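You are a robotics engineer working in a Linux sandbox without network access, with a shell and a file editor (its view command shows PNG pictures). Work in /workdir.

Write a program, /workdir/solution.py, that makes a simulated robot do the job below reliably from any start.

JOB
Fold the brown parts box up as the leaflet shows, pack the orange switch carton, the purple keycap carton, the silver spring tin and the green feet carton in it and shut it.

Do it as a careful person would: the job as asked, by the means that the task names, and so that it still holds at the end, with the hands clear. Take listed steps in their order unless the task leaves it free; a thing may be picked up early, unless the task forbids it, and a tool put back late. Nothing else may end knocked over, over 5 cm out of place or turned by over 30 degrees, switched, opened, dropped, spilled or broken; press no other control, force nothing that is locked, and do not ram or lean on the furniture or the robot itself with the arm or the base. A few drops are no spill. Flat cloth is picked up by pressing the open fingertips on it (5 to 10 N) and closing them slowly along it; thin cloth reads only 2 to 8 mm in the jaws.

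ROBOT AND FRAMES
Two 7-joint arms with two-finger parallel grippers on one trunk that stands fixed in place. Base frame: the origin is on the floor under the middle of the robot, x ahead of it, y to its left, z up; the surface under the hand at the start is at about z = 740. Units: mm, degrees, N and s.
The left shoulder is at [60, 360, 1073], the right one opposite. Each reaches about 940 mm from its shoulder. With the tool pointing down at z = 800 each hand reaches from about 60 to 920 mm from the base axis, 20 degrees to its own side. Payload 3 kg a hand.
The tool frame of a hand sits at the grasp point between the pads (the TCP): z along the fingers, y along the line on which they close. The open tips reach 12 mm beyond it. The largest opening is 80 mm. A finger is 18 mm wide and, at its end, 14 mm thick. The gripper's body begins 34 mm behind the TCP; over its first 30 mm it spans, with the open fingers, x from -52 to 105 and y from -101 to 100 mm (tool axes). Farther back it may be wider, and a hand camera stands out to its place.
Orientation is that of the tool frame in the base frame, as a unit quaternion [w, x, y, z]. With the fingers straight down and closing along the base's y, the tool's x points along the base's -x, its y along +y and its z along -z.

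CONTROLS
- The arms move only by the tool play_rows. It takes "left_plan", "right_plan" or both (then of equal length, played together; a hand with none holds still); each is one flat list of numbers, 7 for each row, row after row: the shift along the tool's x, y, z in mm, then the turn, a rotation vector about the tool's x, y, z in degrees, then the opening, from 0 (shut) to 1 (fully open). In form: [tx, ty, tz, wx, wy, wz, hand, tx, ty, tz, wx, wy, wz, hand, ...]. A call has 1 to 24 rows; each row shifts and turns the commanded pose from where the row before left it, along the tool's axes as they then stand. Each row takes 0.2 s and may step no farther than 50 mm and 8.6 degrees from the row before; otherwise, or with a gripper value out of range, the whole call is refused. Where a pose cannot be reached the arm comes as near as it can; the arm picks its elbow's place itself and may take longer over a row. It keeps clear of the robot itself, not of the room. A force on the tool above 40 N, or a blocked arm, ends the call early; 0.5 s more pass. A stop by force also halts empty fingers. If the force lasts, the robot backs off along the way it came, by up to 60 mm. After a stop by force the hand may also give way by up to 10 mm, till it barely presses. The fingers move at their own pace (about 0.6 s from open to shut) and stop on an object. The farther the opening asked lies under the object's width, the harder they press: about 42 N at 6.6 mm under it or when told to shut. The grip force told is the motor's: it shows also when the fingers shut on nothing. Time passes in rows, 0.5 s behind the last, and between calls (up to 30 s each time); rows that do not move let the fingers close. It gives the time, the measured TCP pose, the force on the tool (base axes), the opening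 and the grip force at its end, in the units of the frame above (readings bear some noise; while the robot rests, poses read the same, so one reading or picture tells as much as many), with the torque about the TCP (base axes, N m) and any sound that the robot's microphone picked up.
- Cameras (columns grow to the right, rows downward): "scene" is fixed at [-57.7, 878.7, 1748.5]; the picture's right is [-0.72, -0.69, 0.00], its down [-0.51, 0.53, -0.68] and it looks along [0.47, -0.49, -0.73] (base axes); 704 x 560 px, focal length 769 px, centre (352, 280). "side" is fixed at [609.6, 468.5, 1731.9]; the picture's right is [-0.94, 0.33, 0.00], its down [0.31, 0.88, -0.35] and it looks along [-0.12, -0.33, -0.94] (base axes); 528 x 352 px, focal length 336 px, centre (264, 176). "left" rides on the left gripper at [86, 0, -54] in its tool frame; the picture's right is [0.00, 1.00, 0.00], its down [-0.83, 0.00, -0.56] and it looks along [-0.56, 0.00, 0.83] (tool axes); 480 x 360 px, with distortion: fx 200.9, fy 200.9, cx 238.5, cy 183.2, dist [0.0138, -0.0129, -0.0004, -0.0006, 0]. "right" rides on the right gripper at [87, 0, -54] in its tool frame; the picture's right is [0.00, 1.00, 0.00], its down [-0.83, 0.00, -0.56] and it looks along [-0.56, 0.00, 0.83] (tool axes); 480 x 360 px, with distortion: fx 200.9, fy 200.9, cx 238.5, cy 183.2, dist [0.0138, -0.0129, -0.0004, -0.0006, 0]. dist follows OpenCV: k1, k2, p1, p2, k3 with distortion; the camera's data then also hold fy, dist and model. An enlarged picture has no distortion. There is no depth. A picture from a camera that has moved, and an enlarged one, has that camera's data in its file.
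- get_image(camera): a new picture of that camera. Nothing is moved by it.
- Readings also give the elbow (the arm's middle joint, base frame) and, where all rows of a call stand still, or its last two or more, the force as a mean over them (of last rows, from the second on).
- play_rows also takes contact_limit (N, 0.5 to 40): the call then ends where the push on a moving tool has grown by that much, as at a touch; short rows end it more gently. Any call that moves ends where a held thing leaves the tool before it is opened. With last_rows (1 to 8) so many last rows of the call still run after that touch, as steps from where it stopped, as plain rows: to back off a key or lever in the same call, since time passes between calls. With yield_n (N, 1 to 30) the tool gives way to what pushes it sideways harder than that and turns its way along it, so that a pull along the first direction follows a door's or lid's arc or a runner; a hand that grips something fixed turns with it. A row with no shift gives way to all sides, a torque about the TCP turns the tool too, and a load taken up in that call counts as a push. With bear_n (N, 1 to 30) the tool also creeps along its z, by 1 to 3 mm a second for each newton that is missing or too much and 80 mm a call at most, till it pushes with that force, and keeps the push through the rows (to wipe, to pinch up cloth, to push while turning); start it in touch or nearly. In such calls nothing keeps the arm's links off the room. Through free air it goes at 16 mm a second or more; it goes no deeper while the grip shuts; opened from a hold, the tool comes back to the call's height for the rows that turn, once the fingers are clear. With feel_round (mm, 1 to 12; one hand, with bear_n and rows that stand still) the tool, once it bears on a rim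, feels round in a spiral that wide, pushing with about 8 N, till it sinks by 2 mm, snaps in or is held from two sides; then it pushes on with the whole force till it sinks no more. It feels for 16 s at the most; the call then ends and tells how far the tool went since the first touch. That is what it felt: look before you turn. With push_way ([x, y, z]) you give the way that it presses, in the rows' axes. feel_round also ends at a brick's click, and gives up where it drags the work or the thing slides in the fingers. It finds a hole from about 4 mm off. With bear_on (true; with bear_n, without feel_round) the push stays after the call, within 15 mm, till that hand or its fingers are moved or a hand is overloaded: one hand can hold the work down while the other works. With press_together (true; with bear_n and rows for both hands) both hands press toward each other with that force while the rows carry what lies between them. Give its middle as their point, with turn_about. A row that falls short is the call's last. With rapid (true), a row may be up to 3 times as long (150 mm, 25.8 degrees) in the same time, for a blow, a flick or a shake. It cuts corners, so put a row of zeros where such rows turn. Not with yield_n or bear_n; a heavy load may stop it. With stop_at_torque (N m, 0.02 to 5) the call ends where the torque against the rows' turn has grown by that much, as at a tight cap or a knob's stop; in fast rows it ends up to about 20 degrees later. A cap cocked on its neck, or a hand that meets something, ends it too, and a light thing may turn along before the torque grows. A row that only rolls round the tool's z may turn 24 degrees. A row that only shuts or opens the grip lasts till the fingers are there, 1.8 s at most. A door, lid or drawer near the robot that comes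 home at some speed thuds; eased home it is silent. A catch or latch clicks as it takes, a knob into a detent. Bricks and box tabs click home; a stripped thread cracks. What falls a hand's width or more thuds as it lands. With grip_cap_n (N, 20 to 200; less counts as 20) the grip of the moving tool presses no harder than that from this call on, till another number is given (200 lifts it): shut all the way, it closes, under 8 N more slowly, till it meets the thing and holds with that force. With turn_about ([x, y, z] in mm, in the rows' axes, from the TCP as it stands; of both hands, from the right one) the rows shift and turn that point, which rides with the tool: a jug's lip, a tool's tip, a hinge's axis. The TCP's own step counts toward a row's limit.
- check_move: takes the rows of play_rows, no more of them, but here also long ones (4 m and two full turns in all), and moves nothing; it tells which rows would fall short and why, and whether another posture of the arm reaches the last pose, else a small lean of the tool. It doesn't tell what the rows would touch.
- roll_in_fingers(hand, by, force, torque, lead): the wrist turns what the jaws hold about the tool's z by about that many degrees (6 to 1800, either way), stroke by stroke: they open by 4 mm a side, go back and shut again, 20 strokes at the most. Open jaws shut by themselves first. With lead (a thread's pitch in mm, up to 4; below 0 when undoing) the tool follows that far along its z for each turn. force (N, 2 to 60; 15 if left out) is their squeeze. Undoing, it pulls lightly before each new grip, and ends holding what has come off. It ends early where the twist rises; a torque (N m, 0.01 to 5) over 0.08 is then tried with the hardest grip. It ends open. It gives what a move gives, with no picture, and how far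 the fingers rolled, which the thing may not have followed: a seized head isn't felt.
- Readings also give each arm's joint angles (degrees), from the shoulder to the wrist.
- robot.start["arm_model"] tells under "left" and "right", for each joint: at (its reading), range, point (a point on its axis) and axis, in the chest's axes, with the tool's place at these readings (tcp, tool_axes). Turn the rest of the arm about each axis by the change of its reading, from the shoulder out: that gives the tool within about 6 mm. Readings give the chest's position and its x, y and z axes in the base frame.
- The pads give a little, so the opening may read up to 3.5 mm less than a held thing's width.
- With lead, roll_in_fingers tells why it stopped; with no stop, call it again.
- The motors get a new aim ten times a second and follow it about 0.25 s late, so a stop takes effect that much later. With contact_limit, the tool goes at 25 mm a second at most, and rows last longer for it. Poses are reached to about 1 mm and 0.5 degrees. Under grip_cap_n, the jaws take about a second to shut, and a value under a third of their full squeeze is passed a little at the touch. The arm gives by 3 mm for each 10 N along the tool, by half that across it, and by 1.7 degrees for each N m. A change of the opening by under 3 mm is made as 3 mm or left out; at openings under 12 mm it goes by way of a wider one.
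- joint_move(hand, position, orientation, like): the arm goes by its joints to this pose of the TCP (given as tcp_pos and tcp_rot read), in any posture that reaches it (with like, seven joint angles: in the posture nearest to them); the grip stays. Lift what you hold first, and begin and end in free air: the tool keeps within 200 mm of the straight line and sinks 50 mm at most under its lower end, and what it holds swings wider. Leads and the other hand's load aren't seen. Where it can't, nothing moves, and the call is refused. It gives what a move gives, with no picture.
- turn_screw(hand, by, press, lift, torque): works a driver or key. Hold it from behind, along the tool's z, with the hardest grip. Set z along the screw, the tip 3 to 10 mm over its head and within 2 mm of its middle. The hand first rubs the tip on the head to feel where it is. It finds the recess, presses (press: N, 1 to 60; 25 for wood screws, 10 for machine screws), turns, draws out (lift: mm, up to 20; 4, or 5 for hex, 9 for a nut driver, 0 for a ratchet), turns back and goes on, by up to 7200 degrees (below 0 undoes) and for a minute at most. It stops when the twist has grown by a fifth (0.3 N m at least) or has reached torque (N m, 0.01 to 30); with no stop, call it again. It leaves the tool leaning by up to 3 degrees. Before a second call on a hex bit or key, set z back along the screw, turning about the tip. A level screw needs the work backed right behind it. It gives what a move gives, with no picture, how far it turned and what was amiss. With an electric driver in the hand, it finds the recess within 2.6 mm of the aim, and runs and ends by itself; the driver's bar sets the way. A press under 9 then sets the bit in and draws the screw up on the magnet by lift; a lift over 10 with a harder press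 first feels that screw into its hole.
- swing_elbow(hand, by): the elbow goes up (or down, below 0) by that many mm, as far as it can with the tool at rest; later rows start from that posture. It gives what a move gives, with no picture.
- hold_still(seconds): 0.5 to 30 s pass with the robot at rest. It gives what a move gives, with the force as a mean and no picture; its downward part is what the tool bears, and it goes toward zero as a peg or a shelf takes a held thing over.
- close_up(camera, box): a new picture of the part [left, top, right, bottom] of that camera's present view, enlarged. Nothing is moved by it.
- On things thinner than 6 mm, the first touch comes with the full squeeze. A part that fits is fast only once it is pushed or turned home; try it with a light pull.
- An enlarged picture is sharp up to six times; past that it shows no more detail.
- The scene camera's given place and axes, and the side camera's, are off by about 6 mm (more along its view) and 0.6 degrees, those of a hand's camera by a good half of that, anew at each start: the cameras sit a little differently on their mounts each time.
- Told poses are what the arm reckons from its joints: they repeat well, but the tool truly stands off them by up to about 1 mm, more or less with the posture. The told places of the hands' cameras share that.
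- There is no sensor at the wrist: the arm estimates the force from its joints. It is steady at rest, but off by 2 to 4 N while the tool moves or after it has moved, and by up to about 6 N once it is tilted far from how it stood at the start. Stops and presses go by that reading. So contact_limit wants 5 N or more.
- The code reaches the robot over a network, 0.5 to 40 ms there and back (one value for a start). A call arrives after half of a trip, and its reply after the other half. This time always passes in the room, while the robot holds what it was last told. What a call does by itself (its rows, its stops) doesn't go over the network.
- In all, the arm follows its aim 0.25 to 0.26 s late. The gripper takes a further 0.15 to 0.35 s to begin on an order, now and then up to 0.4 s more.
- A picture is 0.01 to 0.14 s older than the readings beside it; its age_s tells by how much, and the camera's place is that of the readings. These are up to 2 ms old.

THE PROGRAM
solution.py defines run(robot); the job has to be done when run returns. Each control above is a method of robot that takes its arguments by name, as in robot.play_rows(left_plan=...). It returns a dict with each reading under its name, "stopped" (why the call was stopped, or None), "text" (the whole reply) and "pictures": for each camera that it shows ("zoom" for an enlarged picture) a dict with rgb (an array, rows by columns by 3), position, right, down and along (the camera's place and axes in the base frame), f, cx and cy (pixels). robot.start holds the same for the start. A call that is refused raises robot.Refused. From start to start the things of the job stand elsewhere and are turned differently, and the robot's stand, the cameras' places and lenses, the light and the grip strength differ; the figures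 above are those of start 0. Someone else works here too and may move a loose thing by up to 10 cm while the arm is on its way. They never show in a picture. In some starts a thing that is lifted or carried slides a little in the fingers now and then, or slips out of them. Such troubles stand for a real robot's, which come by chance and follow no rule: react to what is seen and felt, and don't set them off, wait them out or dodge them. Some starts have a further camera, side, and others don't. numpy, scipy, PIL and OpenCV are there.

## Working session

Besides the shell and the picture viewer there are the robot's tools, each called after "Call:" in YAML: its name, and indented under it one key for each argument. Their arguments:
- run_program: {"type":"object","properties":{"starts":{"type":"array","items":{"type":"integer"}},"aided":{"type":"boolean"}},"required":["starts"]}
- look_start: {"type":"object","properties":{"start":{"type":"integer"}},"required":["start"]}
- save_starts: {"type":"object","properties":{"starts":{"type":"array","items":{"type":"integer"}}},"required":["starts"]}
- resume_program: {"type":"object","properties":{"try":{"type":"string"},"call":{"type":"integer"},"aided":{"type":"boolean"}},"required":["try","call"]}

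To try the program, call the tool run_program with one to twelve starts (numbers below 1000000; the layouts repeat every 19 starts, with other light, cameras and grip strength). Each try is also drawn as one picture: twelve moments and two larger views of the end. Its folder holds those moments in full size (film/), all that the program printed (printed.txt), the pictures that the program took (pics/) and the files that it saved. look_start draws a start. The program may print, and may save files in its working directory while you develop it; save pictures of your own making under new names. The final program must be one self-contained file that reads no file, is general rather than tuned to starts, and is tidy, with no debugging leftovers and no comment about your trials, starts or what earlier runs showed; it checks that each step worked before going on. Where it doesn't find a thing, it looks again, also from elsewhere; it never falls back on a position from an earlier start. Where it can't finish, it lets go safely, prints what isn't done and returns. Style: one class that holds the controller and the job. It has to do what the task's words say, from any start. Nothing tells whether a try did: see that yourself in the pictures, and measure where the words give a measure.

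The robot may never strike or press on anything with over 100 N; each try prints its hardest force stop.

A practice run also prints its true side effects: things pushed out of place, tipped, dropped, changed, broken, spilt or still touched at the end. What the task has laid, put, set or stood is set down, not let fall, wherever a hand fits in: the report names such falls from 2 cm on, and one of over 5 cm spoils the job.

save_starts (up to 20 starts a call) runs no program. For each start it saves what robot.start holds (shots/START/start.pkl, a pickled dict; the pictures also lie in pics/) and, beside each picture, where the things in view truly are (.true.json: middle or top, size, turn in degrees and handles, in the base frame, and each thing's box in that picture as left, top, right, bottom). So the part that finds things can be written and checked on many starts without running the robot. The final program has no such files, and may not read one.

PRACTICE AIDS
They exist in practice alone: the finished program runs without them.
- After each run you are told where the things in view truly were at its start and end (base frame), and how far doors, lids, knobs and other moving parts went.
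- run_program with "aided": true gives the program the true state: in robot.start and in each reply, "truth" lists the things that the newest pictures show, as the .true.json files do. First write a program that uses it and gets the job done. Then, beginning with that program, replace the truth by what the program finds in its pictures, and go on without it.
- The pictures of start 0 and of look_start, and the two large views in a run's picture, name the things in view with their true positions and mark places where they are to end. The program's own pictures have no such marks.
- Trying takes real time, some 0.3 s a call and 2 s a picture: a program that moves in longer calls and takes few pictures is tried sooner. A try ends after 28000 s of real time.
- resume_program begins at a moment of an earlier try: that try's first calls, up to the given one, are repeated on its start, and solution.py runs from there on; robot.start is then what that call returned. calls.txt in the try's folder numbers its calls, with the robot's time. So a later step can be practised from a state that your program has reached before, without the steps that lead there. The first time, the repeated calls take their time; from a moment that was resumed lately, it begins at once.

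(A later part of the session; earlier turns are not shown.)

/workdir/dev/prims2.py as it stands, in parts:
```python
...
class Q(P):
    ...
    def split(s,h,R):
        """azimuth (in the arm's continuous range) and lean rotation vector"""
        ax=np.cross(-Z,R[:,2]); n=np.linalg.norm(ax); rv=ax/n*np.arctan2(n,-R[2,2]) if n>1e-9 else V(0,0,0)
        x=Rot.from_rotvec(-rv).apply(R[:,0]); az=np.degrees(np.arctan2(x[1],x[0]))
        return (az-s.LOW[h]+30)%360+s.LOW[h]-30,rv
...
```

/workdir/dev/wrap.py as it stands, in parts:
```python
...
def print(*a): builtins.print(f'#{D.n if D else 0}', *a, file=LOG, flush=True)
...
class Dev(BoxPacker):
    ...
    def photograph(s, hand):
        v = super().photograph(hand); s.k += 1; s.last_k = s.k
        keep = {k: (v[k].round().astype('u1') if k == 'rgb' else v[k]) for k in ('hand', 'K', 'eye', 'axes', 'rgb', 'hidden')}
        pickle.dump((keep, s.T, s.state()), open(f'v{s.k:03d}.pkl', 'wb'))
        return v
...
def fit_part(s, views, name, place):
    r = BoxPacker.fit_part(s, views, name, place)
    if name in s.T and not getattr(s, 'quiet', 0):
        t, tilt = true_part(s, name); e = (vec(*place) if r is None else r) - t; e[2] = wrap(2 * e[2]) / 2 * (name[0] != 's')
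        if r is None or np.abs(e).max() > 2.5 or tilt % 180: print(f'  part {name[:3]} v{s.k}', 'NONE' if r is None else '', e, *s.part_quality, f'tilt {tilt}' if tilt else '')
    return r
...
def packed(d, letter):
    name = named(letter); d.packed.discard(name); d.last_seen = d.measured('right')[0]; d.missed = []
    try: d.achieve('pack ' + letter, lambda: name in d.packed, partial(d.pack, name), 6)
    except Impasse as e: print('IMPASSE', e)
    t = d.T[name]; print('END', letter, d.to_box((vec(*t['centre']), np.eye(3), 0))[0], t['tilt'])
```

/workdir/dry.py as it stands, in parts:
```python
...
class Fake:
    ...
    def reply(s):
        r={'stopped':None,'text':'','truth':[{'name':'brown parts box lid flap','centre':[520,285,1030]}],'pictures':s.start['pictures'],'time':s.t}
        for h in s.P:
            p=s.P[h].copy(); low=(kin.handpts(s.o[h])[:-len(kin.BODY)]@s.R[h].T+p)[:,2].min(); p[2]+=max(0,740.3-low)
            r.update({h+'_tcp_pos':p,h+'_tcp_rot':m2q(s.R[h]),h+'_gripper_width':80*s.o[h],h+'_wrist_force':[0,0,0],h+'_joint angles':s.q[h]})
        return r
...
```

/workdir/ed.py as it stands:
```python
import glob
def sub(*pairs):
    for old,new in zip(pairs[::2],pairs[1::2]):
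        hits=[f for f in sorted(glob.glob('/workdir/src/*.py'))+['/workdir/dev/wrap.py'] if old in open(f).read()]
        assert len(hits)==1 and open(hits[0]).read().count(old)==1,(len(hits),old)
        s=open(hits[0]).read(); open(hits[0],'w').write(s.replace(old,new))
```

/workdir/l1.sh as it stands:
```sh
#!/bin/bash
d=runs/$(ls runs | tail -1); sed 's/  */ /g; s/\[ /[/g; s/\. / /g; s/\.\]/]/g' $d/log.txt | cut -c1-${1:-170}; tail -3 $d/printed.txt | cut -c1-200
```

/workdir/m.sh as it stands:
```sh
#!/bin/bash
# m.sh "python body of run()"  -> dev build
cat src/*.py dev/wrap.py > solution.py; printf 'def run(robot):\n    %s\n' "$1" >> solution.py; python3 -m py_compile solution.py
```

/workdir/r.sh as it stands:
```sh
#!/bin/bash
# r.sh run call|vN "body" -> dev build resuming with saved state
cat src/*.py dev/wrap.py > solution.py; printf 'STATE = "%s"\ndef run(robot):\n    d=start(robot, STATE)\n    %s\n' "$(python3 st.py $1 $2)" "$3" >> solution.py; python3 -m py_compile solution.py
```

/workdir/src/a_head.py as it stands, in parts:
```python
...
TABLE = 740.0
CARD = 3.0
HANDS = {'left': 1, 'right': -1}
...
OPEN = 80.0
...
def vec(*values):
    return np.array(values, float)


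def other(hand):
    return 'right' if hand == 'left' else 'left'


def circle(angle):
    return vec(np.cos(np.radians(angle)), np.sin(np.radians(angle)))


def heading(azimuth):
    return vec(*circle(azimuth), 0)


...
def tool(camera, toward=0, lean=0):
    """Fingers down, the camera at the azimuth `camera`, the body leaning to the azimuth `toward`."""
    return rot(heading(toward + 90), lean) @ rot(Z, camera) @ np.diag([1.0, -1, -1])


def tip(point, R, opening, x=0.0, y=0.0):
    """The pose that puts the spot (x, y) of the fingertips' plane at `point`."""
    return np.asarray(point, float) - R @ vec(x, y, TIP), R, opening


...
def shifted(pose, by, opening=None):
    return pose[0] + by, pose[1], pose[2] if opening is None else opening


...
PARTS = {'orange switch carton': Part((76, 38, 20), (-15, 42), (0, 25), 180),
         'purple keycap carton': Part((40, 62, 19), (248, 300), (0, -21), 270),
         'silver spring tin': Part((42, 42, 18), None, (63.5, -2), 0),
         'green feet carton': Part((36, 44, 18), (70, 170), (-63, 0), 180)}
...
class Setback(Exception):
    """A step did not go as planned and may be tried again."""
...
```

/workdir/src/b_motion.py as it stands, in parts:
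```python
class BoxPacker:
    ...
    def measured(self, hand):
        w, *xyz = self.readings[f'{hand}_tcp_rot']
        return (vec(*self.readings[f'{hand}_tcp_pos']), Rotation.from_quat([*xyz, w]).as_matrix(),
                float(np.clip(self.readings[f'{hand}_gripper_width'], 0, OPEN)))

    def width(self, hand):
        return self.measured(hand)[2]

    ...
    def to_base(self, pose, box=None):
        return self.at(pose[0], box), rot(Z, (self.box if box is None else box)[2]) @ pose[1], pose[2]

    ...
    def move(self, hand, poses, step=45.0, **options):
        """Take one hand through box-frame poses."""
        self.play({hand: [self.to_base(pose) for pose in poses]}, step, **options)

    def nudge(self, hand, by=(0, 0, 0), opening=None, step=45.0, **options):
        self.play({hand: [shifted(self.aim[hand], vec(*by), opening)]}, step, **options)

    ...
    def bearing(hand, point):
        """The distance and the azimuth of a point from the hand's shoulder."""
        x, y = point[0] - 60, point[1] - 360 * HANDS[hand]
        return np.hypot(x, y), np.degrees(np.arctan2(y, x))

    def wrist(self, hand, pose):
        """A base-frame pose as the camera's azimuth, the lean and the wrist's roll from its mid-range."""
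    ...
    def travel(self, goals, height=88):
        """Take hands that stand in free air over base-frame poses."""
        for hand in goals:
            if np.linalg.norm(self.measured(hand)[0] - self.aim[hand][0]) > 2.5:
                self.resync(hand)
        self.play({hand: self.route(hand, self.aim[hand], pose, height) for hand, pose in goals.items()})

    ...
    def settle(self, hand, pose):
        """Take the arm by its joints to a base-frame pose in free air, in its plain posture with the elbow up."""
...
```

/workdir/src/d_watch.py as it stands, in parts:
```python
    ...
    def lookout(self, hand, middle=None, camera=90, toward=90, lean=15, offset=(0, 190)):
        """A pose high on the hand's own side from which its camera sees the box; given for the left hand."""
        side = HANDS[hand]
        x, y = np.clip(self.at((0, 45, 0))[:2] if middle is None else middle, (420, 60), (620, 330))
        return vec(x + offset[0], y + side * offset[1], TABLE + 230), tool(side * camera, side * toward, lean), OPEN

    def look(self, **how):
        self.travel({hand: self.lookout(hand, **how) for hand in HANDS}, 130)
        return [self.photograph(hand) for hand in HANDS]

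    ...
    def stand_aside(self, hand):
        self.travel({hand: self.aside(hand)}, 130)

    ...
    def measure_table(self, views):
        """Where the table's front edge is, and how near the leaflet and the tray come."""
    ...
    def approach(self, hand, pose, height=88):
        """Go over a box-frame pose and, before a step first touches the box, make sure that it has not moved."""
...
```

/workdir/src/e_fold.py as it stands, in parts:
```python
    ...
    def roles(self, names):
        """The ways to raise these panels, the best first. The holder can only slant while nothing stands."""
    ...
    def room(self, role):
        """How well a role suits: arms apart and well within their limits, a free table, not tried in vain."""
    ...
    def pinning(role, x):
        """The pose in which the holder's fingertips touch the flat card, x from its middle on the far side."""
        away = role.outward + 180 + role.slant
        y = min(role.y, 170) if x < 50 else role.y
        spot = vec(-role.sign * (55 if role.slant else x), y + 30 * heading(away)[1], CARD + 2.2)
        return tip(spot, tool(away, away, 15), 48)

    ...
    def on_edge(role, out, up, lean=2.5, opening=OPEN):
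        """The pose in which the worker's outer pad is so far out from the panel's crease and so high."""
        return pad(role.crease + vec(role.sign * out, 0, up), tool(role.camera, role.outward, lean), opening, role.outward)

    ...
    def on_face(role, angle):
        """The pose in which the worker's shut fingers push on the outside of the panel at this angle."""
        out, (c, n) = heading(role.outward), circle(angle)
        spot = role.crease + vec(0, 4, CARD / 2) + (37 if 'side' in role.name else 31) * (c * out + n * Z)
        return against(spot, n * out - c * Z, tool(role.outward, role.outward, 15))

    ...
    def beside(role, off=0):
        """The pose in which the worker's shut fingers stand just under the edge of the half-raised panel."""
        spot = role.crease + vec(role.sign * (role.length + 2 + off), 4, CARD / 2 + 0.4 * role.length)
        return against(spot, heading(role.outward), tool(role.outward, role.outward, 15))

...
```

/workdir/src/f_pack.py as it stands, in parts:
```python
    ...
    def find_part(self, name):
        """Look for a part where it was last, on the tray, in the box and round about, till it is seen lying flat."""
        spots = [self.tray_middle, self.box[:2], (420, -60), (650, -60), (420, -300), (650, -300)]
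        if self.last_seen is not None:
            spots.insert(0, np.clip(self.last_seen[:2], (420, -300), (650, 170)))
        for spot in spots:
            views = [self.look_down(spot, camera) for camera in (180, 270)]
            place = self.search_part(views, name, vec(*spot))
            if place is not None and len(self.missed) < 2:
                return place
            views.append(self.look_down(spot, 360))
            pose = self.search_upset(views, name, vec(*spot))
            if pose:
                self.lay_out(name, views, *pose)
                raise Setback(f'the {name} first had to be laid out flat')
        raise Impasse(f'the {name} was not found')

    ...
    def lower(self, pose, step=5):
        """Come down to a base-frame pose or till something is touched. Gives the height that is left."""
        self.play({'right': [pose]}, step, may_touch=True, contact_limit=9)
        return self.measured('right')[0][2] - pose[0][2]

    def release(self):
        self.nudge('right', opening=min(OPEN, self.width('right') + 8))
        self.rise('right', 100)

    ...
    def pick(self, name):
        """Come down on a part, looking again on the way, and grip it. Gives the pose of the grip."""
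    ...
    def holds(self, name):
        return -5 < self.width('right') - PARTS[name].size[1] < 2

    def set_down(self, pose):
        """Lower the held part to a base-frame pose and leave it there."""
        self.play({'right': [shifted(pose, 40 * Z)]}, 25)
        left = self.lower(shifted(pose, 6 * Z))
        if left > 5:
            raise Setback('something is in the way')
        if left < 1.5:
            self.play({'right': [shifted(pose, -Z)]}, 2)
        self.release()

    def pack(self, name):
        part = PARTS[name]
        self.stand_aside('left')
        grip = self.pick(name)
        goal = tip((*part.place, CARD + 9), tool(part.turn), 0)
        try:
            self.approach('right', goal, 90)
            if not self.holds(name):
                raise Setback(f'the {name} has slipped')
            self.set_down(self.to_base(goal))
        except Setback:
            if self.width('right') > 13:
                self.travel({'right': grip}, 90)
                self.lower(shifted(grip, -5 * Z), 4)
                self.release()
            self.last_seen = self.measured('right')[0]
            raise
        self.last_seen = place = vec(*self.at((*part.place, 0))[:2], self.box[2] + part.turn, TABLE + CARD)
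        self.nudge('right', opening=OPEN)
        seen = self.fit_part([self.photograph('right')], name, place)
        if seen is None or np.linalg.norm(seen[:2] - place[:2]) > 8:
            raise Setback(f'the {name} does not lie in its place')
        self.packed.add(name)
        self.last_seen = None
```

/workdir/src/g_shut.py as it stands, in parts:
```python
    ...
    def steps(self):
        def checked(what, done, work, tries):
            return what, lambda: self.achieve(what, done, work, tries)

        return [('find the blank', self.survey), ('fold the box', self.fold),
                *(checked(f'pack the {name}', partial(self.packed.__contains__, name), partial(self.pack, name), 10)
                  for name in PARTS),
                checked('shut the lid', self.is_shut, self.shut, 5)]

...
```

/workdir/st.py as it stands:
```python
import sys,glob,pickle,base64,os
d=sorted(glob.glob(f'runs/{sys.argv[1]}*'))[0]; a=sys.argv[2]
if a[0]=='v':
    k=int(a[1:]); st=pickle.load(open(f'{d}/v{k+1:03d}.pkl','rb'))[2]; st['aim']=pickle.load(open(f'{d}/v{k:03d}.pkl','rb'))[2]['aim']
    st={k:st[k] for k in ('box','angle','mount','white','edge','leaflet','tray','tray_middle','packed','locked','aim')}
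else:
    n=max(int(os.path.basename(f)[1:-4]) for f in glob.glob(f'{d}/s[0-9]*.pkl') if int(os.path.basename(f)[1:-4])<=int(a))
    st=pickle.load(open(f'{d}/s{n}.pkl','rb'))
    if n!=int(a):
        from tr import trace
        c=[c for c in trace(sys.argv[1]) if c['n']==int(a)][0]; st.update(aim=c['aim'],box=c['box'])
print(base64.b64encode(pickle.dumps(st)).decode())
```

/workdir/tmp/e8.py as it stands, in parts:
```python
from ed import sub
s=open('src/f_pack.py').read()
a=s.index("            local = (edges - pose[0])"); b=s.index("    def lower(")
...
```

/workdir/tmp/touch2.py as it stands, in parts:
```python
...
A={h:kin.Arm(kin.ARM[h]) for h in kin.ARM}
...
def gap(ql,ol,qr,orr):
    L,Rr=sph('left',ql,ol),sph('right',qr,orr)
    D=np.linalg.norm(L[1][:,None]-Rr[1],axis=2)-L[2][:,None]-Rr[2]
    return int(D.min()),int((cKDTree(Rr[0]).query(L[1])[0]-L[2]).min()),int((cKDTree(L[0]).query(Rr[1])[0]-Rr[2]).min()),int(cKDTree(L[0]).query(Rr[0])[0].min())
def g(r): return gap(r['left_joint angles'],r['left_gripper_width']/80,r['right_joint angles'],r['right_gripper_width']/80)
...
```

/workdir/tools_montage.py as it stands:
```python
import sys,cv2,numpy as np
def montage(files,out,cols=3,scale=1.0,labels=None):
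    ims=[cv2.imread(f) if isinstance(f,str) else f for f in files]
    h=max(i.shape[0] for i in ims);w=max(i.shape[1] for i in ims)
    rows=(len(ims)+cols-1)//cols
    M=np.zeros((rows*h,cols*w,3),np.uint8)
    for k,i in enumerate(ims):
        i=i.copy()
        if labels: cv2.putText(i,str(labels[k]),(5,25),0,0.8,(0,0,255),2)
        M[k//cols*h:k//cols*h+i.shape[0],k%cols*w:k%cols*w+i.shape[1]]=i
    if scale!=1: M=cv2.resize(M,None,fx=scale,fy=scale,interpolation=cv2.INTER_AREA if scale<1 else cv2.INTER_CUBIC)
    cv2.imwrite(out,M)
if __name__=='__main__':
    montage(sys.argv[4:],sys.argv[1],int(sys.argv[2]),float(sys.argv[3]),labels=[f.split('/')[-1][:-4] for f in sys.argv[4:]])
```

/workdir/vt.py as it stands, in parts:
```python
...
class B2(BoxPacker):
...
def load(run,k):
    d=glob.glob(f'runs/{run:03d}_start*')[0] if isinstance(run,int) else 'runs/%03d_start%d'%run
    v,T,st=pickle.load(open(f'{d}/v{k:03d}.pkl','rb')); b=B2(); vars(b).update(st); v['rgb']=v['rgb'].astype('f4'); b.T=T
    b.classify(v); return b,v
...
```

Call:
resume_program:
  try: "090_start12"
  call: 379
  aided: true

```text
start 12: the program ran to its end; ended at 1193 s after 389 calls; force stops 0; side effects: orange switch carton was let fall 4 cm into its place; picture: runs/094_start12/film.png
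truly, at the start (base frame, mm): brown parts box middle [597.0, 182.0, 741.0], turned -14.0 degrees; orange switch carton middle [589.0, -192.0, 754.0], turned -155.0 degrees; brown parts box inside top [597.0, 184.0, 743.0], turned -14.0 degrees; purple keycap carton middle [472.0, -156.0, 753.0], turned -162.0 degrees; silver spring tin middle [565.0, -119.0, 753.0], turned -158.0 degrees; green feet carton middle [496.0, -229.0, 753.0], turned -152.0 degrees; brown parts box lid middle [637.0, 344.0, 741.0], turned to -0.0 degrees (shut 90.0, open 0.0); brown parts box back wall middle [617.0, 266.0, 741.0], turned to -0.0 degrees (shut 90.0, open 0.0); brown parts box lid flap middle [655.0, 419.0, 741.0], turned to 0.0 degrees (shut 90.0, open 0.0); brown parts box left lid wing middle [531.0, 373.0, 741.0], turned to 0.0 degrees (shut 90.0, open 0.0); brown parts box right lid wing middle [744.0, 321.0, 741.0], turned to 0.0 degrees (shut 90.0, open 0.0); brown parts box left back ear middle [500.0, 294.0, 741.0], turned to 0.0 degrees (shut 90.0, open 0.0); brown parts box right back ear middle [735.0, 236.0, 741.0], turned to 0.0 degrees (shut 90.0, open 0.0); blue order tray middle [533.0, -173.0, 746.0], turned -158.0 degrees; brown parts box left side middle [479.0, 211.0, 741.0], turned to 0.0 degrees (shut 90.0, open 0.0); brown parts box right side middle [714.0, 153.0, 741.0], turned to 0.0 degrees (shut 90.0, open 0.0)
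truly, at the end (base frame, mm): brown parts box middle [500.0, 152.0, 741.0], turned -26.0 degrees; orange switch carton middle [511.0, 170.0, 753.0], turned 155.0 degrees; brown parts box inside top [500.0, 154.0, 743.0], turned -26.0 degrees; purple keycap carton middle [491.0, 135.0, 752.0], turned -26.0 degrees; silver spring tin middle [556.0, 122.0, 752.0], turned -52.0 degrees; green feet carton middle [444.0, 179.0, 752.0], turned -116.0 degrees; brown parts box lid flap middle [597.0, 351.0, 806.0], turned to 59.6 degrees (shut 90.0, open 0.0); brown parts box left lid wing middle [488.0, 336.0, 786.0], turned to 92.3 degrees (shut 90.0, open 0.0); brown parts box wall top middle [474.0, 100.0, 791.0], turned to 80.6 degrees (shut 90.0, open 0.0); brown parts box lid middle [572.0, 299.0, 768.0], turned to 9.0 degrees (shut 90.0, open 0.0); brown parts box front wall middle [473.0, 97.0, 766.0], turned to 89.5 degrees (shut 90.0, open 0.0); brown parts box inner wall middle [476.0, 103.0, 768.0], turned to 98.5 degrees (shut 90.0, open 0.0); brown parts box right side middle [587.0, 110.0, 766.0], turned to 88.8 degrees (shut 90.0, open 0.0); brown parts box left back ear middle [464.0, 238.0, 767.0], turned to 83.4 degrees (shut 90.0, open 0.0); brown parts box right lid wing middle [653.0, 256.0, 786.0], turned to 90.1 degrees (shut 90.0, open 0.0); brown parts box back wall middle [537.0, 229.0, 746.0], turned to 9.6 degrees (shut 90.0, open 0.0)
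truly, parts that move: brown parts box lid turns from 90 (shut) to 0 (open) degrees: -0 at the start, -0 to 9.5 on the way, 9 at the end; brown parts box back wall turns from 90 (shut) to 0 (open) degrees: -0 at the start, -0 to 9.6 on the way, 9.6 at the end; brown parts box lid flap turns from 90 (shut) to 0 (open) degrees: 0 at the start, 0 to 59.7 on the way, 59.6 at the end; brown parts box left lid wing turns from 90 (shut) to 0 (open) degrees: 0 at the start, 0 to 92.3 on the way, 92.3 at the end; brown parts box right lid wing turns from 90 (shut) to 0 (open) degrees: 0 at the start, 0 to 90.1 on the way, 90.1 at the end; brown parts box left back ear turns from 90 (shut) to 0 (open) degrees: 0 at the start, 0 to 85.6 on the way, 83.4 at the end; brown parts box right back ear turns from 90 (shut) to 0 (open) degrees: 0 at the start, 0 to 85.5 on the way, 85.4 at the end; brown parts box left side turns from 90 (shut) to 0 (open) degrees: 0 at the start, 0 to 88.9 on the way, 88.8 at the end
```

```bash
cd /workdir && ./l1.sh
```

```text
#24 MOVED orange [589 -192 754] [523 127 781] 65.0 90
#24 DROP o v5 [523.0, 127.0, 781.0] 65.0 90
#30 flat ora v7 NONE tilt 90
#32 upset ora v8 [-0.5 -0.4 0.3] tilt 89/90 2473
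#32 grip 254 50 z 47
#44 pack o: the orange switch carton first had to be laid out flat
#50 MOVED orange [523 127 781] [441 -16 750] -132.0 180
#82 END o [-0.4 24.2 13 ] 180
#102 MOVED purple [472 -156 753] [526 -205 766] -161.0 23
#102 DROP p v25 [526.0, -205.0, 766.0] -161.0 23
#107 flat pur v27 NONE tilt 23
#109 upset pur v28 [0.1 0 0.1] tilt 23/23 1685
#109 grip 201 70 z 23
#115 pack p: the fingers missed the purple keycap carton
#121 MOVED purple [526 -205 766] [548 -185 753] -153.0 0
#137 pack p: the fingers cannot get round the purple keycap carton
#153 upset pur v40 [-0.2 0.2 0.3] tilt 1/0 2015
#153 grip 206 70 z 10
#165 pack p: the purple keycap carton first had to be laid out flat
#171 MOVED purple [548 -185 753] [450 -4 749] -44.0 0
#203 END p [-0.9 -18.2 12 ] 0
#222 OFF r run [0.4 0.6 3.2] 2.5
#223 OFF r drop [0.3 0.6 3 ] 2.7
#226 MOVED silver [565 -119 753] [415 13 761] -125.0 85
#226 DROP s v57 [415.0, 13.0, 761.0] -125.0 85
#232 flat sil v59 NONE tilt 85
#234 upset sil v60 [3.1 4 -4.9] tilt 12/85 977
#234 grip 270 72 z 13
#246 pack s: the silver spring tin first had to be laid out flat
#252 MOVED silver [415 13 761] [576 -173 765] -64.0 85
#260 flat sil v65 NONE tilt 85
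#262 upset sil v66 [1.6 -0.8 -1.3] tilt 90/85 309
#262 grip 270 72 z 21
#274 pack s: the silver spring tin first had to be laid out flat
#280 MOVED silver [576 -173 765] [558 -149 753] -52.0 0
#312 END s [64.1 -1.5 12 ] 0
#332 MOVED green [494 -230 753] [466 197 766] -144.0 34
#332 DROP g v83 [466.0, 197.0, 766.0] -144.0 34
#337 flat gre v85 NONE tilt 34
#339 upset gre v86 [-0.6 0.7 -1 ] tilt 33/34 1430
#339 grip 209 44 z 22
#351 pack g: the green feet carton first had to be laid out flat
#357 MOVED green [466 197 766] [391 32 749] -47.0 0
#389 END g [-61.4 -0.5 12 ] 0
```

```bash
cd /workdir && python3 tr.py 094 36 44 | cut -c1-110; python3 tr.py 094 65 78 | cut -c1-110; python3 tr.py 094 238 246 | cut -c1-110
```

```text
#36 lay_out r1 [31 -11 82] lag[0.6 -0.8 0.2] w49.9 F[1 1 2]
#37 lower r7 [31 -11 47] lag[0.1 -0.2 -0] w49.9 F[2 1 0]
#38 lay_out r1 [31 -11 47] lag[0.1 -0.2 0.1] w19.6 F[2 0 0]
#39 lay_out r15 [23 -161 125] lag[-0.1 -0.2 1.1] w19.6 F[1 -1 -1]
#40 lay_out r3 [23 -161 56] lag[0.2 -0.6 0] w19.6 F[1 -1 0]
#41 lower r2 [23 -161 50] lag[0.4 -0.6 0.5] w19.6 F[1 -1 2]
#42 lay_out r1 [23 -161 50] lag[0.3 -0.5 0.5] w79.6 F[1 -1 2]
#43 lay_out r4 [12 -193 87] lag[0.1 -0.1 0.2] w79.6 F[3 -0 1]
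#44 rise r1 [12 -193 121] lag[-0.2 -0.7 0.6] w79.6 F[1 -0 2]
#65 pick r1 [19 -175 38] lag[-0.6 0.4 -0.5] w50.6 F[1 -1 -0]
#66 lower r6 [19 -175 8] lag[-0 0.2 0] w50.6 F[1 -0 1]
#67 pick r1 [19 -175 8] lag[-0 0.2 0] w37.0 F[1 -0 1]
#68 hover r12 [-0 25 78] lag[-0.7 0.8 -0.2] w37.0 F[1 -0 -0]
#71 set_down r2 [-0 25 52] lag[0.1 0 0.2] w37.0 F[0 -1 0]
#72 lower r7 [-0 25 18] lag[-0 0.2 0.2] w37.0 F[0 -1 -2]
#73 set_down r4 [-0 25 11] lag[-0.3 0.2 0.2] w37.0 F[1 -0 -0]
#74 release r1 [-0 25 11] lag[-0.4 0.1 -1.2] w45.1 F[1 -0 -1]
#75 rise r2 [-0 25 88] lag[0.1 0 -0.6] w45.1 F[1 2 -0]
#76 pack r1 [-0 25 88] lag[0.1 -0.1 -0.5] w80.0 F[1 2 -0]
#78 look l18 [-82 213 218] lag[0.7 0.3 -0.4] w79.6 F[2 0 -1] r18 [82 -123 218] lag[-0.2 0.6 -0.4] w80.0 F[1 -1
#238 lay_out r2 [-15 -155 48] lag[-0.2 -0.1 0.5] w72.0 F[-0 1 1]
#239 lower r7 [-15 -155 13] lag[-0.4 -0.1 0.1] w72.0 F[-0 -0 1]
#240 lay_out r1 [-15 -155 13] lag[-0.5 -0.2 0.2] w17.5 F[0 -1 1]
#241 lay_out r13 [190 -252 91] lag[-0.1 0.7 0.9] w17.5 F[0 -1 -0]
#242 lay_out r2 [190 -252 56] lag[-0.4 0.8 -0.3] w17.5 F[1 -0 -0]
#243 lower r2 [190 -252 50] lag[0.7 0.4 0.4] w17.5 F[1 -0 0]
#244 lay_out r1 [190 -252 50] lag[0.6 0.5 0.4] w80.0 F[1 -0 0]
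#245 lay_out r4 [180 -283 87] lag[0.1 0.1 0] w80.0 F[3 0 -2]
#246 rise r1 [180 -283 121] lag[-0.2 0.4 -0.1] w80.0 F[3 -1 -2]
```

```bash
cd /workdir && ./r.sh 090_start12 379 "d.shown=d.angle; drop(d,'o',lambda p:d.at((0,25,0)),95,0,0,(),154); packed(d,'o'); drop(d,'p',lambda p:p,105,0,0); packed(d,'p'); drop(d,'s',lambda p:d.at((0,-130,0)),90,0,0); packed(d,'s')"
```

```text
(no output)
```

Call:
resume_program:
  try: "090_start12"
  call: 379
  aided: true

```text
start 12: the program crashed; ended at 796 s after 110 calls; force stops 0; side effects: pb switches was dropped, not set down; orange switch carton was let fall 7 cm into its place; picture: runs/095_start12/film.png
truly, at the start (base frame, mm): brown parts box middle [597.0, 182.0, 741.0], turned -14.0 degrees; orange switch carton middle [589.0, -192.0, 754.0], turned -155.0 degrees; brown parts box inside top [597.0, 184.0, 743.0], turned -14.0 degrees; purple keycap carton middle [472.0, -156.0, 753.0], turned -162.0 degrees; silver spring tin middle [565.0, -119.0, 753.0], turned -158.0 degrees; green feet carton middle [496.0, -229.0, 753.0], turned -152.0 degrees; brown parts box lid middle [637.0, 344.0, 741.0], turned to -0.0 degrees (shut 90.0, open 0.0); brown parts box back wall middle [617.0, 266.0, 741.0], turned to -0.0 degrees (shut 90.0, open 0.0); brown parts box lid flap middle [655.0, 419.0, 741.0], turned to 0.0 degrees (shut 90.0, open 0.0); brown parts box left lid wing middle [531.0, 373.0, 741.0], turned to 0.0 degrees (shut 90.0, open 0.0); brown parts box right lid wing middle [744.0, 321.0, 741.0], turned to 0.0 degrees (shut 90.0, open 0.0); brown parts box left back ear middle [500.0, 294.0, 741.0], turned to 0.0 degrees (shut 90.0, open 0.0); brown parts box right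 back ear middle [735.0, 236.0, 741.0], turned to 0.0 degrees (shut 90.0, open 0.0); blue order tray middle [533.0, -173.0, 746.0], turned -158.0 degrees; brown parts box left side middle [479.0, 211.0, 741.0], turned to 0.0 degrees (shut 90.0, open 0.0); brown parts box right side middle [714.0, 153.0, 741.0], turned to 0.0 degrees (shut 90.0, open 0.0)
truly, at the end (base frame, mm): brown parts box middle [501.0, 150.0, 741.0], turned -26.0 degrees; orange switch carton middle [510.0, 174.0, 753.0], turned -26.0 degrees; brown parts box inside top [501.0, 152.0, 743.0], turned -26.0 degrees; purple keycap carton middle [490.0, 131.0, 752.0], turned 154.0 degrees; silver spring tin middle [568.0, -199.0, 753.0], turned -158.0 degrees; green feet carton middle [496.0, -229.0, 753.0], turned -152.0 degrees; blue order tray middle [533.0, -173.0, 746.0], turned -158.0 degrees; brown parts box right front ear middle [536.0, 68.0, 767.0], turned to 89.6 degrees (shut 90.0, open 0.0); brown parts box right side middle [588.0, 109.0, 766.0], turned to 88.9 degrees (shut 90.0, open 0.0); brown parts box front wall middle [474.0, 95.0, 766.0], turned to 89.5 degrees (shut 90.0, open 0.0); brown parts box wall top middle [475.0, 98.0, 791.0], turned to 80.5 degrees (shut 90.0, open 0.0); brown parts box inner wall middle [477.0, 101.0, 768.0], turned to 98.6 degrees (shut 90.0, open 0.0); brown parts box right back ear middle [589.0, 175.0, 767.0], turned to 85.5 degrees (shut 90.0, open 0.0); yellow duster middle [643.0, 706.0, 767.0], its own corners [[661.0, 664.0, 745.0], [758.0, 703.0, 745.0], [683.0, 642.0, 745.0], [530.0, 712.0, 741.0]], 25% lying open; brown parts box left lid wing middle [487.0, 335.0, 786.0], turned to 92.3 degrees (shut 90.0, open 0.0); brown parts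 box lid flap middle [596.0, 350.0, 806.0], turned to 59.7 degrees (shut 90.0, open 0.0)
truly, parts that move: brown parts box lid turns from 90 (shut) to 0 (open) degrees: -0 at the start, -0 to 9.5 on the way, 9.3 at the end; brown parts box back wall turns from 90 (shut) to 0 (open) degrees: -0 at the start, -0 to 9.4 on the way, 9.4 at the end; brown parts box lid flap turns from 90 (shut) to 0 (open) degrees: 0 at the start, 0 to 59.7 on the way, 59.7 at the end; brown parts box left lid wing turns from 90 (shut) to 0 (open) degrees: 0 at the start, 0 to 92.3 on the way, 92.3 at the end; brown parts box right lid wing turns from 90 (shut) to 0 (open) degrees: 0 at the start, 0 to 90.1 on the way, 90.1 at the end; brown parts box left back ear turns from 90 (shut) to 0 (open) degrees: 0 at the start, 0 to 85.6 on the way, 85.6 at the end; brown parts box right back ear turns from 90 (shut) to 0 (open) degrees: 0 at the start, 0 to 85.5 on the way, 85.5 at the end; brown parts box left side turns from 90 (shut) to 0 (open) degrees: 0 at the start, 0 to 88.9 on the way, 88.9 at the end
Traceback (most recent call last):
  File "solution.py", line 1553, in run
    d.shown=d.angle; drop(d,'o',lambda p:d.at((0,25,0)),95,0,0,(),154); packed(d,'o'); drop(d,'p',lambda p:p,105,0,0); packed(d,'p'); drop(d,'s',lambda p:d.at((0,-130,0)),90,0,0); packed(d,'s')
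                                                                                                                                      ~~~~^^^^^^^^^^^^^^^^^^^^^^^^^^^^^^^^^^^^^^^^
  File "solution.py", line 1520, in drop
    name = named(letter); d.untouched = False; d.stand_aside('left'); g = d.pick(name); d.carrying = None
                                                                          ~~~~~~^^^^^^
  File "solution.py", line 1426, in pick
    s.carrying = None; r = super().pick(name); s.carrying = name; return r
                           ~~~~~~~~~~~~^^^^^^
  File "solution.py", line 1276, in pick
    raise Setback(f'the {name} has moved')
<run_path>.Setback: the silver spring tin has moved
```

```bash
cd /workdir && ./l1.sh
```

```text
#20 MOVED orange [589 -192 754] [511 172 753] 154.0 0
#20 DROP o v5 [511.0, 172.0, 753.0] 154.0 0
#50 END o [-1.1 25.3 13 ] 0
#70 DROP p v19 [471.0, -157.0, 753.0] -163.0 0
#99 END p [-0.5 -21.6 12 ] 0
#110 MOVED silver [565 -119 753] [568 -199 753] -158.0 0
#110 part sil v32 NONE [-3.9 79.2 0 -1.2] 4 36 0.0 
  File "solution.py", line 1276, in pick
    raise Setback(f'the {name} has moved')
<run_path>.Setback: the silver spring tin has moved
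```

```bash
cd /workdir && ./r.sh 090_start2 510 "d.wait(1)"
```

```text
(no output)
```

Call:
resume_program:
  try: "090_start2"
  call: 510
  aided: true

```text
start 2: the program ran to its end; ended at 858 s after 1 calls; force stops 0; side effects: silver spring tin was let fall 5 cm into its place; picture: runs/096_start2/film.png
truly, at the start (base frame, mm): brown parts box middle [544.0, 262.0, 741.0], turned -35.0 degrees; orange switch carton middle [584.0, -211.0, 754.0], turned 143.0 degrees; brown parts box inside top [545.0, 263.0, 743.0], turned -35.0 degrees; purple keycap carton middle [561.0, -91.0, 753.0], turned 136.0 degrees; silver spring tin middle [637.0, -156.0, 753.0], turned 140.0 degrees; green feet carton middle [508.0, -146.0, 753.0], turned 146.0 degrees; brown parts box front wall middle [494.0, 191.0, 741.0], turned to -0.0 degrees (shut 90.0, open 0.0); brown parts box wall top middle [478.0, 168.0, 741.0], turned to -0.0 degrees (shut 90.0, open 0.0); brown parts box inner wall middle [463.0, 146.0, 741.0], turned to -0.0 degrees (shut 90.0, open 0.0); brown parts box left front ear middle [394.0, 259.0, 741.0], turned to -0.0 degrees (shut 90.0, open 0.0); brown parts box right front ear middle [593.0, 121.0, 741.0], turned to -0.0 degrees (shut 90.0, open 0.0); brown parts box left side middle [444.0, 331.0, 741.0], turned to 0.0 degrees (shut 90.0, open 0.0); brown parts box right side middle [643.0, 192.0, 741.0], turned to 0.0 degrees (shut 90.0, open 0.0); brown parts box back wall middle [593.0, 333.0, 741.0], turned to -0.0 degrees (shut 90.0, open 0.0); brown parts box left back ear middle [494.0, 401.0, 741.0], turned to 0.0 degrees (shut 90.0, open 0.0); blue order tray middle [574.0, -153.0, 746.0], turned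 140.0 degrees
truly, at the end (base frame, mm): brown parts box middle [500.0, 151.0, 741.0], turned -25.0 degrees; orange switch carton middle [511.0, 173.0, 753.0], turned -25.0 degrees; brown parts box inside top [501.0, 152.0, 743.0], turned -25.0 degrees; purple keycap carton middle [492.0, 132.0, 752.0], turned 155.0 degrees; silver spring tin middle [617.0, -151.0, 765.0], turned 88.0 degrees; green feet carton middle [508.0, -146.0, 753.0], turned 146.0 degrees; brown parts box lid flap middle [593.0, 351.0, 806.0], turned to 59.3 degrees (shut 90.0, open 0.0); brown parts box left lid wing middle [484.0, 335.0, 785.0], turned to 91.0 degrees (shut 90.0, open 0.0); brown parts box wall top middle [475.0, 98.0, 791.0], turned to 80.0 degrees (shut 90.0, open 0.0); brown parts box right front ear middle [537.0, 69.0, 767.0], turned to 89.6 degrees (shut 90.0, open 0.0); brown parts box lid middle [569.0, 299.0, 767.0], turned to 11.1 degrees (shut 90.0, open 0.0); brown parts box front wall middle [474.0, 95.0, 766.0], turned to 89.5 degrees (shut 90.0, open 0.0); brown parts box inner wall middle [477.0, 101.0, 768.0], turned to 99.0 degrees (shut 90.0, open 0.0); brown parts box right side middle [588.0, 110.0, 766.0], turned to 88.8 degrees (shut 90.0, open 0.0); brown parts box left back ear middle [462.0, 235.0, 767.0], turned to 85.1 degrees (shut 90.0, open 0.0); brown parts box right lid wing middle [651.0, 257.0, 785.0], turned to 89.8 degrees (shut 90.0, open 0.0)
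truly, parts that move: brown parts box front wall turns from 90 (shut) to 0 (open) degrees: -0 at the start, -0 to 91.2 on the way, 89.5 at the end; brown parts box wall top turns from 90 (shut) to 0 (open) degrees: -0 at the start, -0 to 92.2 on the way, 80 at the end; brown parts box inner wall turns from 90 (shut) to 0 (open) degrees: -0 at the start, -0 to 108 on the way, 99 at the end; brown parts box left front ear turns from 90 (shut) to 0 (open) degrees: -0 at the start, -8.9 to 144.6 on the way, 89.6 at the end; brown parts box right front ear turns from 90 (shut) to 0 (open) degrees: -0 at the start, -7.7 to 144.1 on the way, 89.6 at the end; brown parts box left side turns from 90 (shut) to 0 (open) degrees: 0 at the start, 0 to 138.8 on the way, 88.8 at the end; brown parts box right side turns from 90 (shut) to 0 (open) degrees: 0 at the start, 0 to 138.3 on the way, 88.8 at the end; brown parts box back wall turns from 90 (shut) to 0 (open) degrees: -0 at the start, -1.1 to 8.2 on the way, 8.2 at the end
```

```bash
cd /workdir && cat > tmp/e9.py <<'EOF'
from ed import sub
s=open('src/f_pack.py').read()
a=s.index("    def set_down(")
s=s[:a]+'''    def set_down(self, name):
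        """Take the held part over the front wall, at once down to where a fall does no harm, and into its place."""
        (x, y), turn = PARTS[name].place, PARTS[name].turn

        def at(y, up):
            return tip((x, y, CARD + 9 + up), tool(turn), 0)

        self.approach('right', at(-105, 60), 0)
        if not self.holds(name):
            raise Setback(f'the {name} has slipped')
        self.move('right', [at(y - 12, 60), at(y, 58), at(y, 40)])
        left = self.lower(self.to_base(at(y, 6)))
        if left > 5:
            raise Setback(f'something is in the way of the {name}')
        if left < 1.5:
            self.move('right', [at(y, -1)], 2)
        self.release()

    def pack(self, name):
        self.packed.discard(name)
        self.stand_aside('left')
        grip = self.pick(name)
        try:
            self.set_down(name)
        except Setback:
            if self.width('right') > 13:
                self.travel({'right': grip}, 90)
                self.lower(shifted(grip, -5 * Z), 4)
                self.release()
            self.seen[name] = self.measured('right')[0]
            raise
        self.seen[name] = self.own_place(name)
        self.nudge('right', opening=OPEN)
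        place = self.fit_part([self.photograph('right')], name, self.own_place(name))
        if place is not None:
            self.seen[name] = place
            self.packed.add(name)

    def own_place(self, name):
        return vec(*self.at((*PARTS[name].place, 0))[:2], self.box[2] + PARTS[name].turn, TABLE + CARD)

    def is_packed(self, name):
        return name in self.packed and np.linalg.norm(self.seen[name][:2] - self.own_place(name)[:2]) < 8
'''
s=s.replace("""        if self.last_seen is not None:
            spots.insert(0, np.clip(self.last_seen[:2],""","""        if name in self.seen:
            spots.insert(0, np.clip(self.seen[name][:2],""").replace("self.last_seen","self.seen[name]")
open('src/f_pack.py','w').write(s)
sub("        self.last_seen = None\n","        self.seen = {}\n","partial(self.packed.__contains__, name)","partial(self.is_packed, name)",
"d.last_seen = d.measured('right')[0]","d.seen[name] = d.measured('right')[0]","lambda: name in d.packed, partial","lambda: d.is_packed(name), partial")
EOF
PYTHONPATH=$PYTHONPATH:. python3 tmp/e9.py; ls tmp/*.py | tr '\n' ' '; grep -l "rehearsal\|\.roles" tmp/*.py; grep -n "def " dev/kin.py; ls shots | tr '\n' ' '
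```

```text
tmp/body.py tmp/c1.py tmp/c2.py tmp/c3.py tmp/c4.py tmp/chain.py tmp/e1.py tmp/e2.py tmp/e3.py tmp/e4.py tmp/e5.py tmp/e6.py tmp/e7.py tmp/e8.py tmp/e9.py tmp/j.py tmp/k.py tmp/roles.py tmp/roles2.py tmp/sol.py tmp/t1.py tmp/touch.py tmp/touch2.py tmp/touch3.py tmp/v.py tmp/sol.py
5:    def __init__(s,m,chest=(0,0,1073)):
8:    def fk(s,q):
15:    def ik(s,p,R,q,n=60):
25:def boxpts(lo,hi,d=8):
29:def cyl(r,z0,z1,d=10):
35:def handpts(o):
38:def spheres(arm,q,o):
45:def gap(a,b):
0 1 10 11 12 13 14 15 16 17 18 2 3 4 5 6 7 8 9 
```

```bash
cd /workdir && python3 -c "
from ed import sub
sub('at(-105, 60), 0)','at(-105, 60), 84)')"; cat tmp/roles2.py; sed -n 1,24p dev/kin.py; head -c 300 tmp/sol.py
```

```text
import sys; sys.path.insert(0,'tmp')
from roles import *
def options(box):
    d.box=vec(*box); out=[]
    for s,wk,cam,dl in itertools.product((-1,1),HANDS,(90,270),(0,30,-30,60,-60)):
        h=other(wk); w,c=work(s,cam)
        W=[d.to_base(p) for p in w+c]; H=[d.to_base(pin(s,x,0,dl,15,0)) for x in (68,30 if abs(dl)<40 else 55)]
        rw=[reach(wk,p) for p in W]; rh=[reach(h,p) for p in H]
        roll=max([abs(d.wrist(wk,p)[2]) for p in W]+[abs(d.wrist(h,p)[2]) for p in H])
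        arms=[np.linspace((60,360*HANDS[k]),(p[0]-207*p[1][:,2])[:2],20) for k,p in ((wk,W[3]),(h,H[1]))]
        apart=np.linalg.norm(arms[0][:,None]-arms[1],axis=2).min()
        m=min(min(rw+rh)-340,705-max(rw+rh),3*(155-roll))
        out.append((m,apart,'LR'[s>0],wk[0],cam,dl,int(min(rw+rh)),int(max(rw+rh)),int(roll)))
    return out
if __name__=='__main__':
  for k,b in enumerate(L):
    o=options(b); o.sort(key=lambda r:-(min(r[0],10)*5+min(r[1],230)-abs(r[5])*.3))
    print(k,b,' | '.join('m%d a%d %s%s c%d d%d r%d-%d q%d'%r for r in o[:3]))
import numpy as np
from scipy.spatial.transform import Rotation as Rot
from scipy.spatial import cKDTree
class Arm:
    def __init__(s,m,chest=(0,0,1073)):
        s.at=np.array(m['at']);s.rng=np.array(m['range']);s.P=np.array(m['point'])+chest;s.A=np.array(m['axis']);s.A/=np.linalg.norm(s.A,axis=1)[:,None]
        s.tcp=np.array(m['tcp'])+chest;u,_,v=np.linalg.svd(np.array(m['tool_axes']).T);s.R=u@v
    def fk(s,q):
        R=np.eye(3);t=np.zeros(3);P=[];A=[]
        Rs=Rot.from_rotvec(s.A*np.radians(np.array(q)-s.at)[:,None]).as_matrix()
        for i in range(7):
            P.append(R@s.P[i]+t);A.append(R@s.A[i])
            t=t+R@(s.P[i]-Rs[i]@s.P[i]);R=R@Rs[i]
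        return R@s.tcp+t,R@s.R,np.array(P),np.array(A)
    def ik(s,p,R,q,n=60):
        q=np.array(q,float)
        for k in range(n):
            t,Q,P,A=s.fk(q);e=np.r_[(p-t)/300,Rot.from_matrix(R@Q.T).as_rotvec()]
            if np.abs(e).max()<2e-4: break
            J=np.c_[np.cross(A,t-P)/300,A].T
            m=np.minimum(q-s.rng[:,0],s.rng[:,1]-q);W=np.clip(m/15,.02,1)
            dq=W*(J.T@np.linalg.solve((J*W)@J.T+1e-4*np.eye(6),e))
            dq*=min(1,.2/np.abs(dq).max());q=np.clip(q+np.degrees(dq),s.rng[:,0],s.rng[:,1])
        return q,np.abs(e).max()*300
"""Fold the brown parts box, pack the four parts in it and shut it.

The hand cameras find the box by fitting a jointed model of the blank to its outline. The same fit
tells after each step how far each panel stands, so a step is repeated until it is seen to be done.

Box frame: origin on the table 
```

```bash
cd /workdir && cat > tmp/roles3.py <<'EOF'
import sys; sys.path[:0]=['.','dev','tmp']
import touch2, kin, json
exec(open('vt.py').read())
def state(k):
    for d in sorted(glob.glob(f'runs/*_start{k}'),reverse=True):
        f=sorted(glob.glob(d+'/s[0-9]*.pkl'),key=lambda f:int(f.split('/s')[-1][:-4]))
        if f:
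            st=pickle.load(open(f[0],'rb'))
            if max(st['angle'].values())==0: return st
    t={x['name']:x for x in json.load(open(glob.glob(f'shots/{k}/pics/*scene.true.json')[0]))} if 0 else None
def ik(b,h,pose):
    p,R,o=b.to_base(pose); side=HANDS[h]
    q=[-side*b.bearing(h,p-310*R[:,2])[1],10,0,115,0,60,side*b.wrist(h,(p,R,o))[2]-45]
    return touch2.A[h].ik(p,R,q)[0],o/80
def mingap(b,r):
    w,h=r.worker,other(r.worker); g=[]
    for hp,wps in((b.pinning(r,68),[b.on_edge(r,r.length+6,0),b.on_edge(r,4,44,6,44),shifted(b.on_edge(r,r.length+45,0),76*Z)]),(b.pinning(r,30),[b.beside(r),b.on_face(r,140)])):
        H=ik(b,h,hp)
        for wp in wps:
            W=ik(b,w,wp); L,Rr=(W,H) if w=='left' else (H,W); g.append(min(touch2.gap(*L,*Rr)))
    return min(g[:3]),min(g[3:])
if __name__=='__main__':
  for k in range(19):
    st=state(k)
    if not st: print(k,'no state'); continue
    b=B2(); vars(b).update(st); b.tried=[]
    print(k,b.box.round().astype(int),' | '.join(f"{r.name[0].upper()}{r.worker[0]} {r.camera} {r.slant} {r.y} m{b.room(r):.0f} g{mingap(b,r)}".replace(', ',',') for r in b.roles(['left side','right side'])[:2]))
EOF
python3 tmp/roles3.py; python3 -c "
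from ed import sub
sub('''        spot = vec(-role.sign * (55 if role.slant else x), y + 30 * heading(away)[1], CARD + 2.2)
        return tip(spot, tool(away, away, 15), 48)''','''        x, lean = (62, 22) if role.slant else (x, 15)
        spot = vec(-role.sign * x, y + 42 * heading(away)[1], CARD + 8.5 * circle(lean)[1])
        return tip(spot, tool(away, away, lean), 48)''')"; echo; python3 tmp/roles3.py
```

```text
0 [546 275  -4] Rl 90 60 0 m54 g(5,30) | Lr 270 60 -35 m51 g(8,29)
1 no state
2 [543 262 -35] Rr 270 -60 -35 m136 g(12,32) | Rr 90 -60 -35 m123 g(12,32)
3 [557 256  -7] Lr 270 60 -35 m50 g(5,24) | Lr 270 60 0 m44 g(8,27)
4 no state
5 [641 201 -47] Ll 270 -60 0 m192 g(12,32) | Ll 90 -60 0 m192 g(12,32)
6 [582 240  57] Rl 90 60 0 m197 g(12,32) | Lr 270 60 0 m194 g(-5,12)
7 no state
8 [524 262 -41] Rr 270 -60 -35 m184 g(10,32) | Rr 90 -60 -35 m173 g(12,32)
9 [ 468  262 -133] Ll 270 60 0 m182 g(12,26) | Rr 90 60 35 m174 g(-11,14)
10 [512 193   0] Rl 90 60 0 m112 g(-1,26) | Rl 270 60 0 m100 g(-1,26)
11 [491 318  23] Rl 90 60 0 m132 g(-2,24) | Lr 270 60 -35 m115 g(6,31)
12 [596 181 -14] Rl 90 60 0 m58 g(-6,21) | Lr 270 60 -35 m49 g(-9,17)
13 [463 282 -44] Rr 270 -60 0 m132 g(-5,32) | Rr 90 -60 0 m123 g(12,32)
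14 no state
15 no state
16 no state
17 no state
18 [545 266 168] Ll 270 60 0 m49 g(12,32) | Ll 90 60 0 m40 g(12,32)

0 [546 275  -4] Lr 270 60 -35 m71 g(26,42) | Rl 90 60 35 m41 g(26,42)
1 no state
2 [543 262 -35] Rr 270 -60 -35 m166 g(21,42) | Rr 90 -60 -35 m154 g(26,42)
3 [557 256  -7] Lr 270 60 -35 m69 g(26,42) | Lr 270 0 0 m19 g(-6,-20)
4 no state
5 [641 201 -47] Ll 270 -60 35 m213 g(26,42) | Ll 90 -60 35 m212 g(26,42)
6 [582 240  57] Rl 90 60 35 m219 g(26,42) | Lr 270 60 -35 m216 g(23,42)
7 no state
8 [524 262 -41] Rr 270 -60 -35 m215 g(14,42) | Rr 90 -60 -35 m204 g(26,42)
9 [ 468  262 -133] Ll 270 60 -35 m204 g(26,42) | Rr 90 60 35 m203 g(24,42)
10 [512 193   0] Rl 90 60 35 m126 g(26,42) | Lr 270 60 -35 m116 g(25,42)
11 [491 318  23] Rl 90 60 35 m148 g(26,42) | Lr 270 60 -35 m139 g(25,42)
12 [596 181 -14] Lr 270 60 -35 m71 g(10,42) | Rl 90 60 35 m70 g(26,42)
13 [463 282 -44] Rr 270 -60 -35 m110 g(0,42) | Rr 90 -60 -35 m100 g(26,42)
14 no state
15 no state
16 no state
17 no state
18 [545 266 168] Ll 270 60 -35 m57 g(26,42) | Rr 90 60 35 m56 g(26,42)
```

```bash
cd /workdir && grep -ho "the [a-z ]* leant on something, up to [0-9]* N" runs/*/log.txt | sort | uniq -c; python3 - <<'EOF'
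from ed import sub
sub("(62, 22) if role.slant","(62, 21) if role.slant",
"""            trouble = reply['stopped'] or next((f'{key} {reply[key]}' for key in reply if 'out of reach' in key), None)
""","""            notes = [f'{key} {reply[key]}' for key in reply if 'out of reach' in key or 'leant on' in key]
            trouble = reply['stopped'] or ', '.join(notes)
""",
"""                self.measure_table(views)
                return
""","""                self.measure_table(views)
                self.travel({hand: self.lookout(hand) for hand in HANDS}, 130)
                self.settle_arms()
                return
""","""            for hand in HANDS:
                self.settle(hand, self.aim[hand])
            views = (self.look()""","""            self.settle_arms()
            views = (self.look()""","""                        for hand in HANDS:
                            self.settle(hand, self.aim[hand])
                        return
""","""                        self.settle_arms()
                        return
""","""            raise Setback(reply['stopped'])
""","""            raise Setback(reply['stopped'])

    def settle_arms(self):
        for hand in HANDS:
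            self.settle(hand, self.aim[hand])
""",
"""        return (apart - 3 * max(0, strain)""","""        return (apart - 3 * max(0, 50 - apart) - 3 * max(0, strain)""")
EOF
python3 tmp/roles3.py | grep -v "no state" | cut -c1-60; ./m.sh "start(robot).do_job()"
```

```text
      1 the left forearm leant on something, up to 13 N
      1 the left forearm leant on something, up to 21 N
      1 the left forearm leant on something, up to 6 N
      1 the left forearm leant on something, up to 7 N
      1 the left forearm leant on something, up to 8 N
0 [546 275  -4] Lr 270 60 -35 m69 g(24,42) | Rl 90 60 35 m38
2 [543 262 -35] Rr 270 -60 -35 m163 g(21,42) | Rr 90 -60 -35
3 [557 256  -7] Lr 270 60 -35 m67 g(24,42) | Lr 90 60 -35 m-
5 [641 201 -47] Ll 270 -60 35 m210 g(25,42) | Ll 90 -60 35 m
6 [582 240  57] Rl 90 60 35 m216 g(25,42) | Lr 270 60 -35 m2
8 [524 262 -41] Rr 270 -60 -35 m212 g(14,42) | Rr 90 -60 -35
9 [ 468  262 -133] Ll 270 60 -35 m200 g(25,42) | Rr 90 60 35
10 [512 193   0] Rl 90 60 35 m123 g(25,42) | Lr 270 60 -35 m
11 [491 318  23] Rl 90 60 35 m144 g(25,42) | Lr 270 60 -35 m
12 [596 181 -14] Lr 270 60 -35 m69 g(7,42) | Rl 90 60 35 m67
13 [463 282 -44] Rr 270 -60 -35 m103 g(0,42) | Rr 90 -60 -35
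18 [545 266 168] Rr 90 60 35 m54 g(24,42) | Ll 270 60 -35 m5
```

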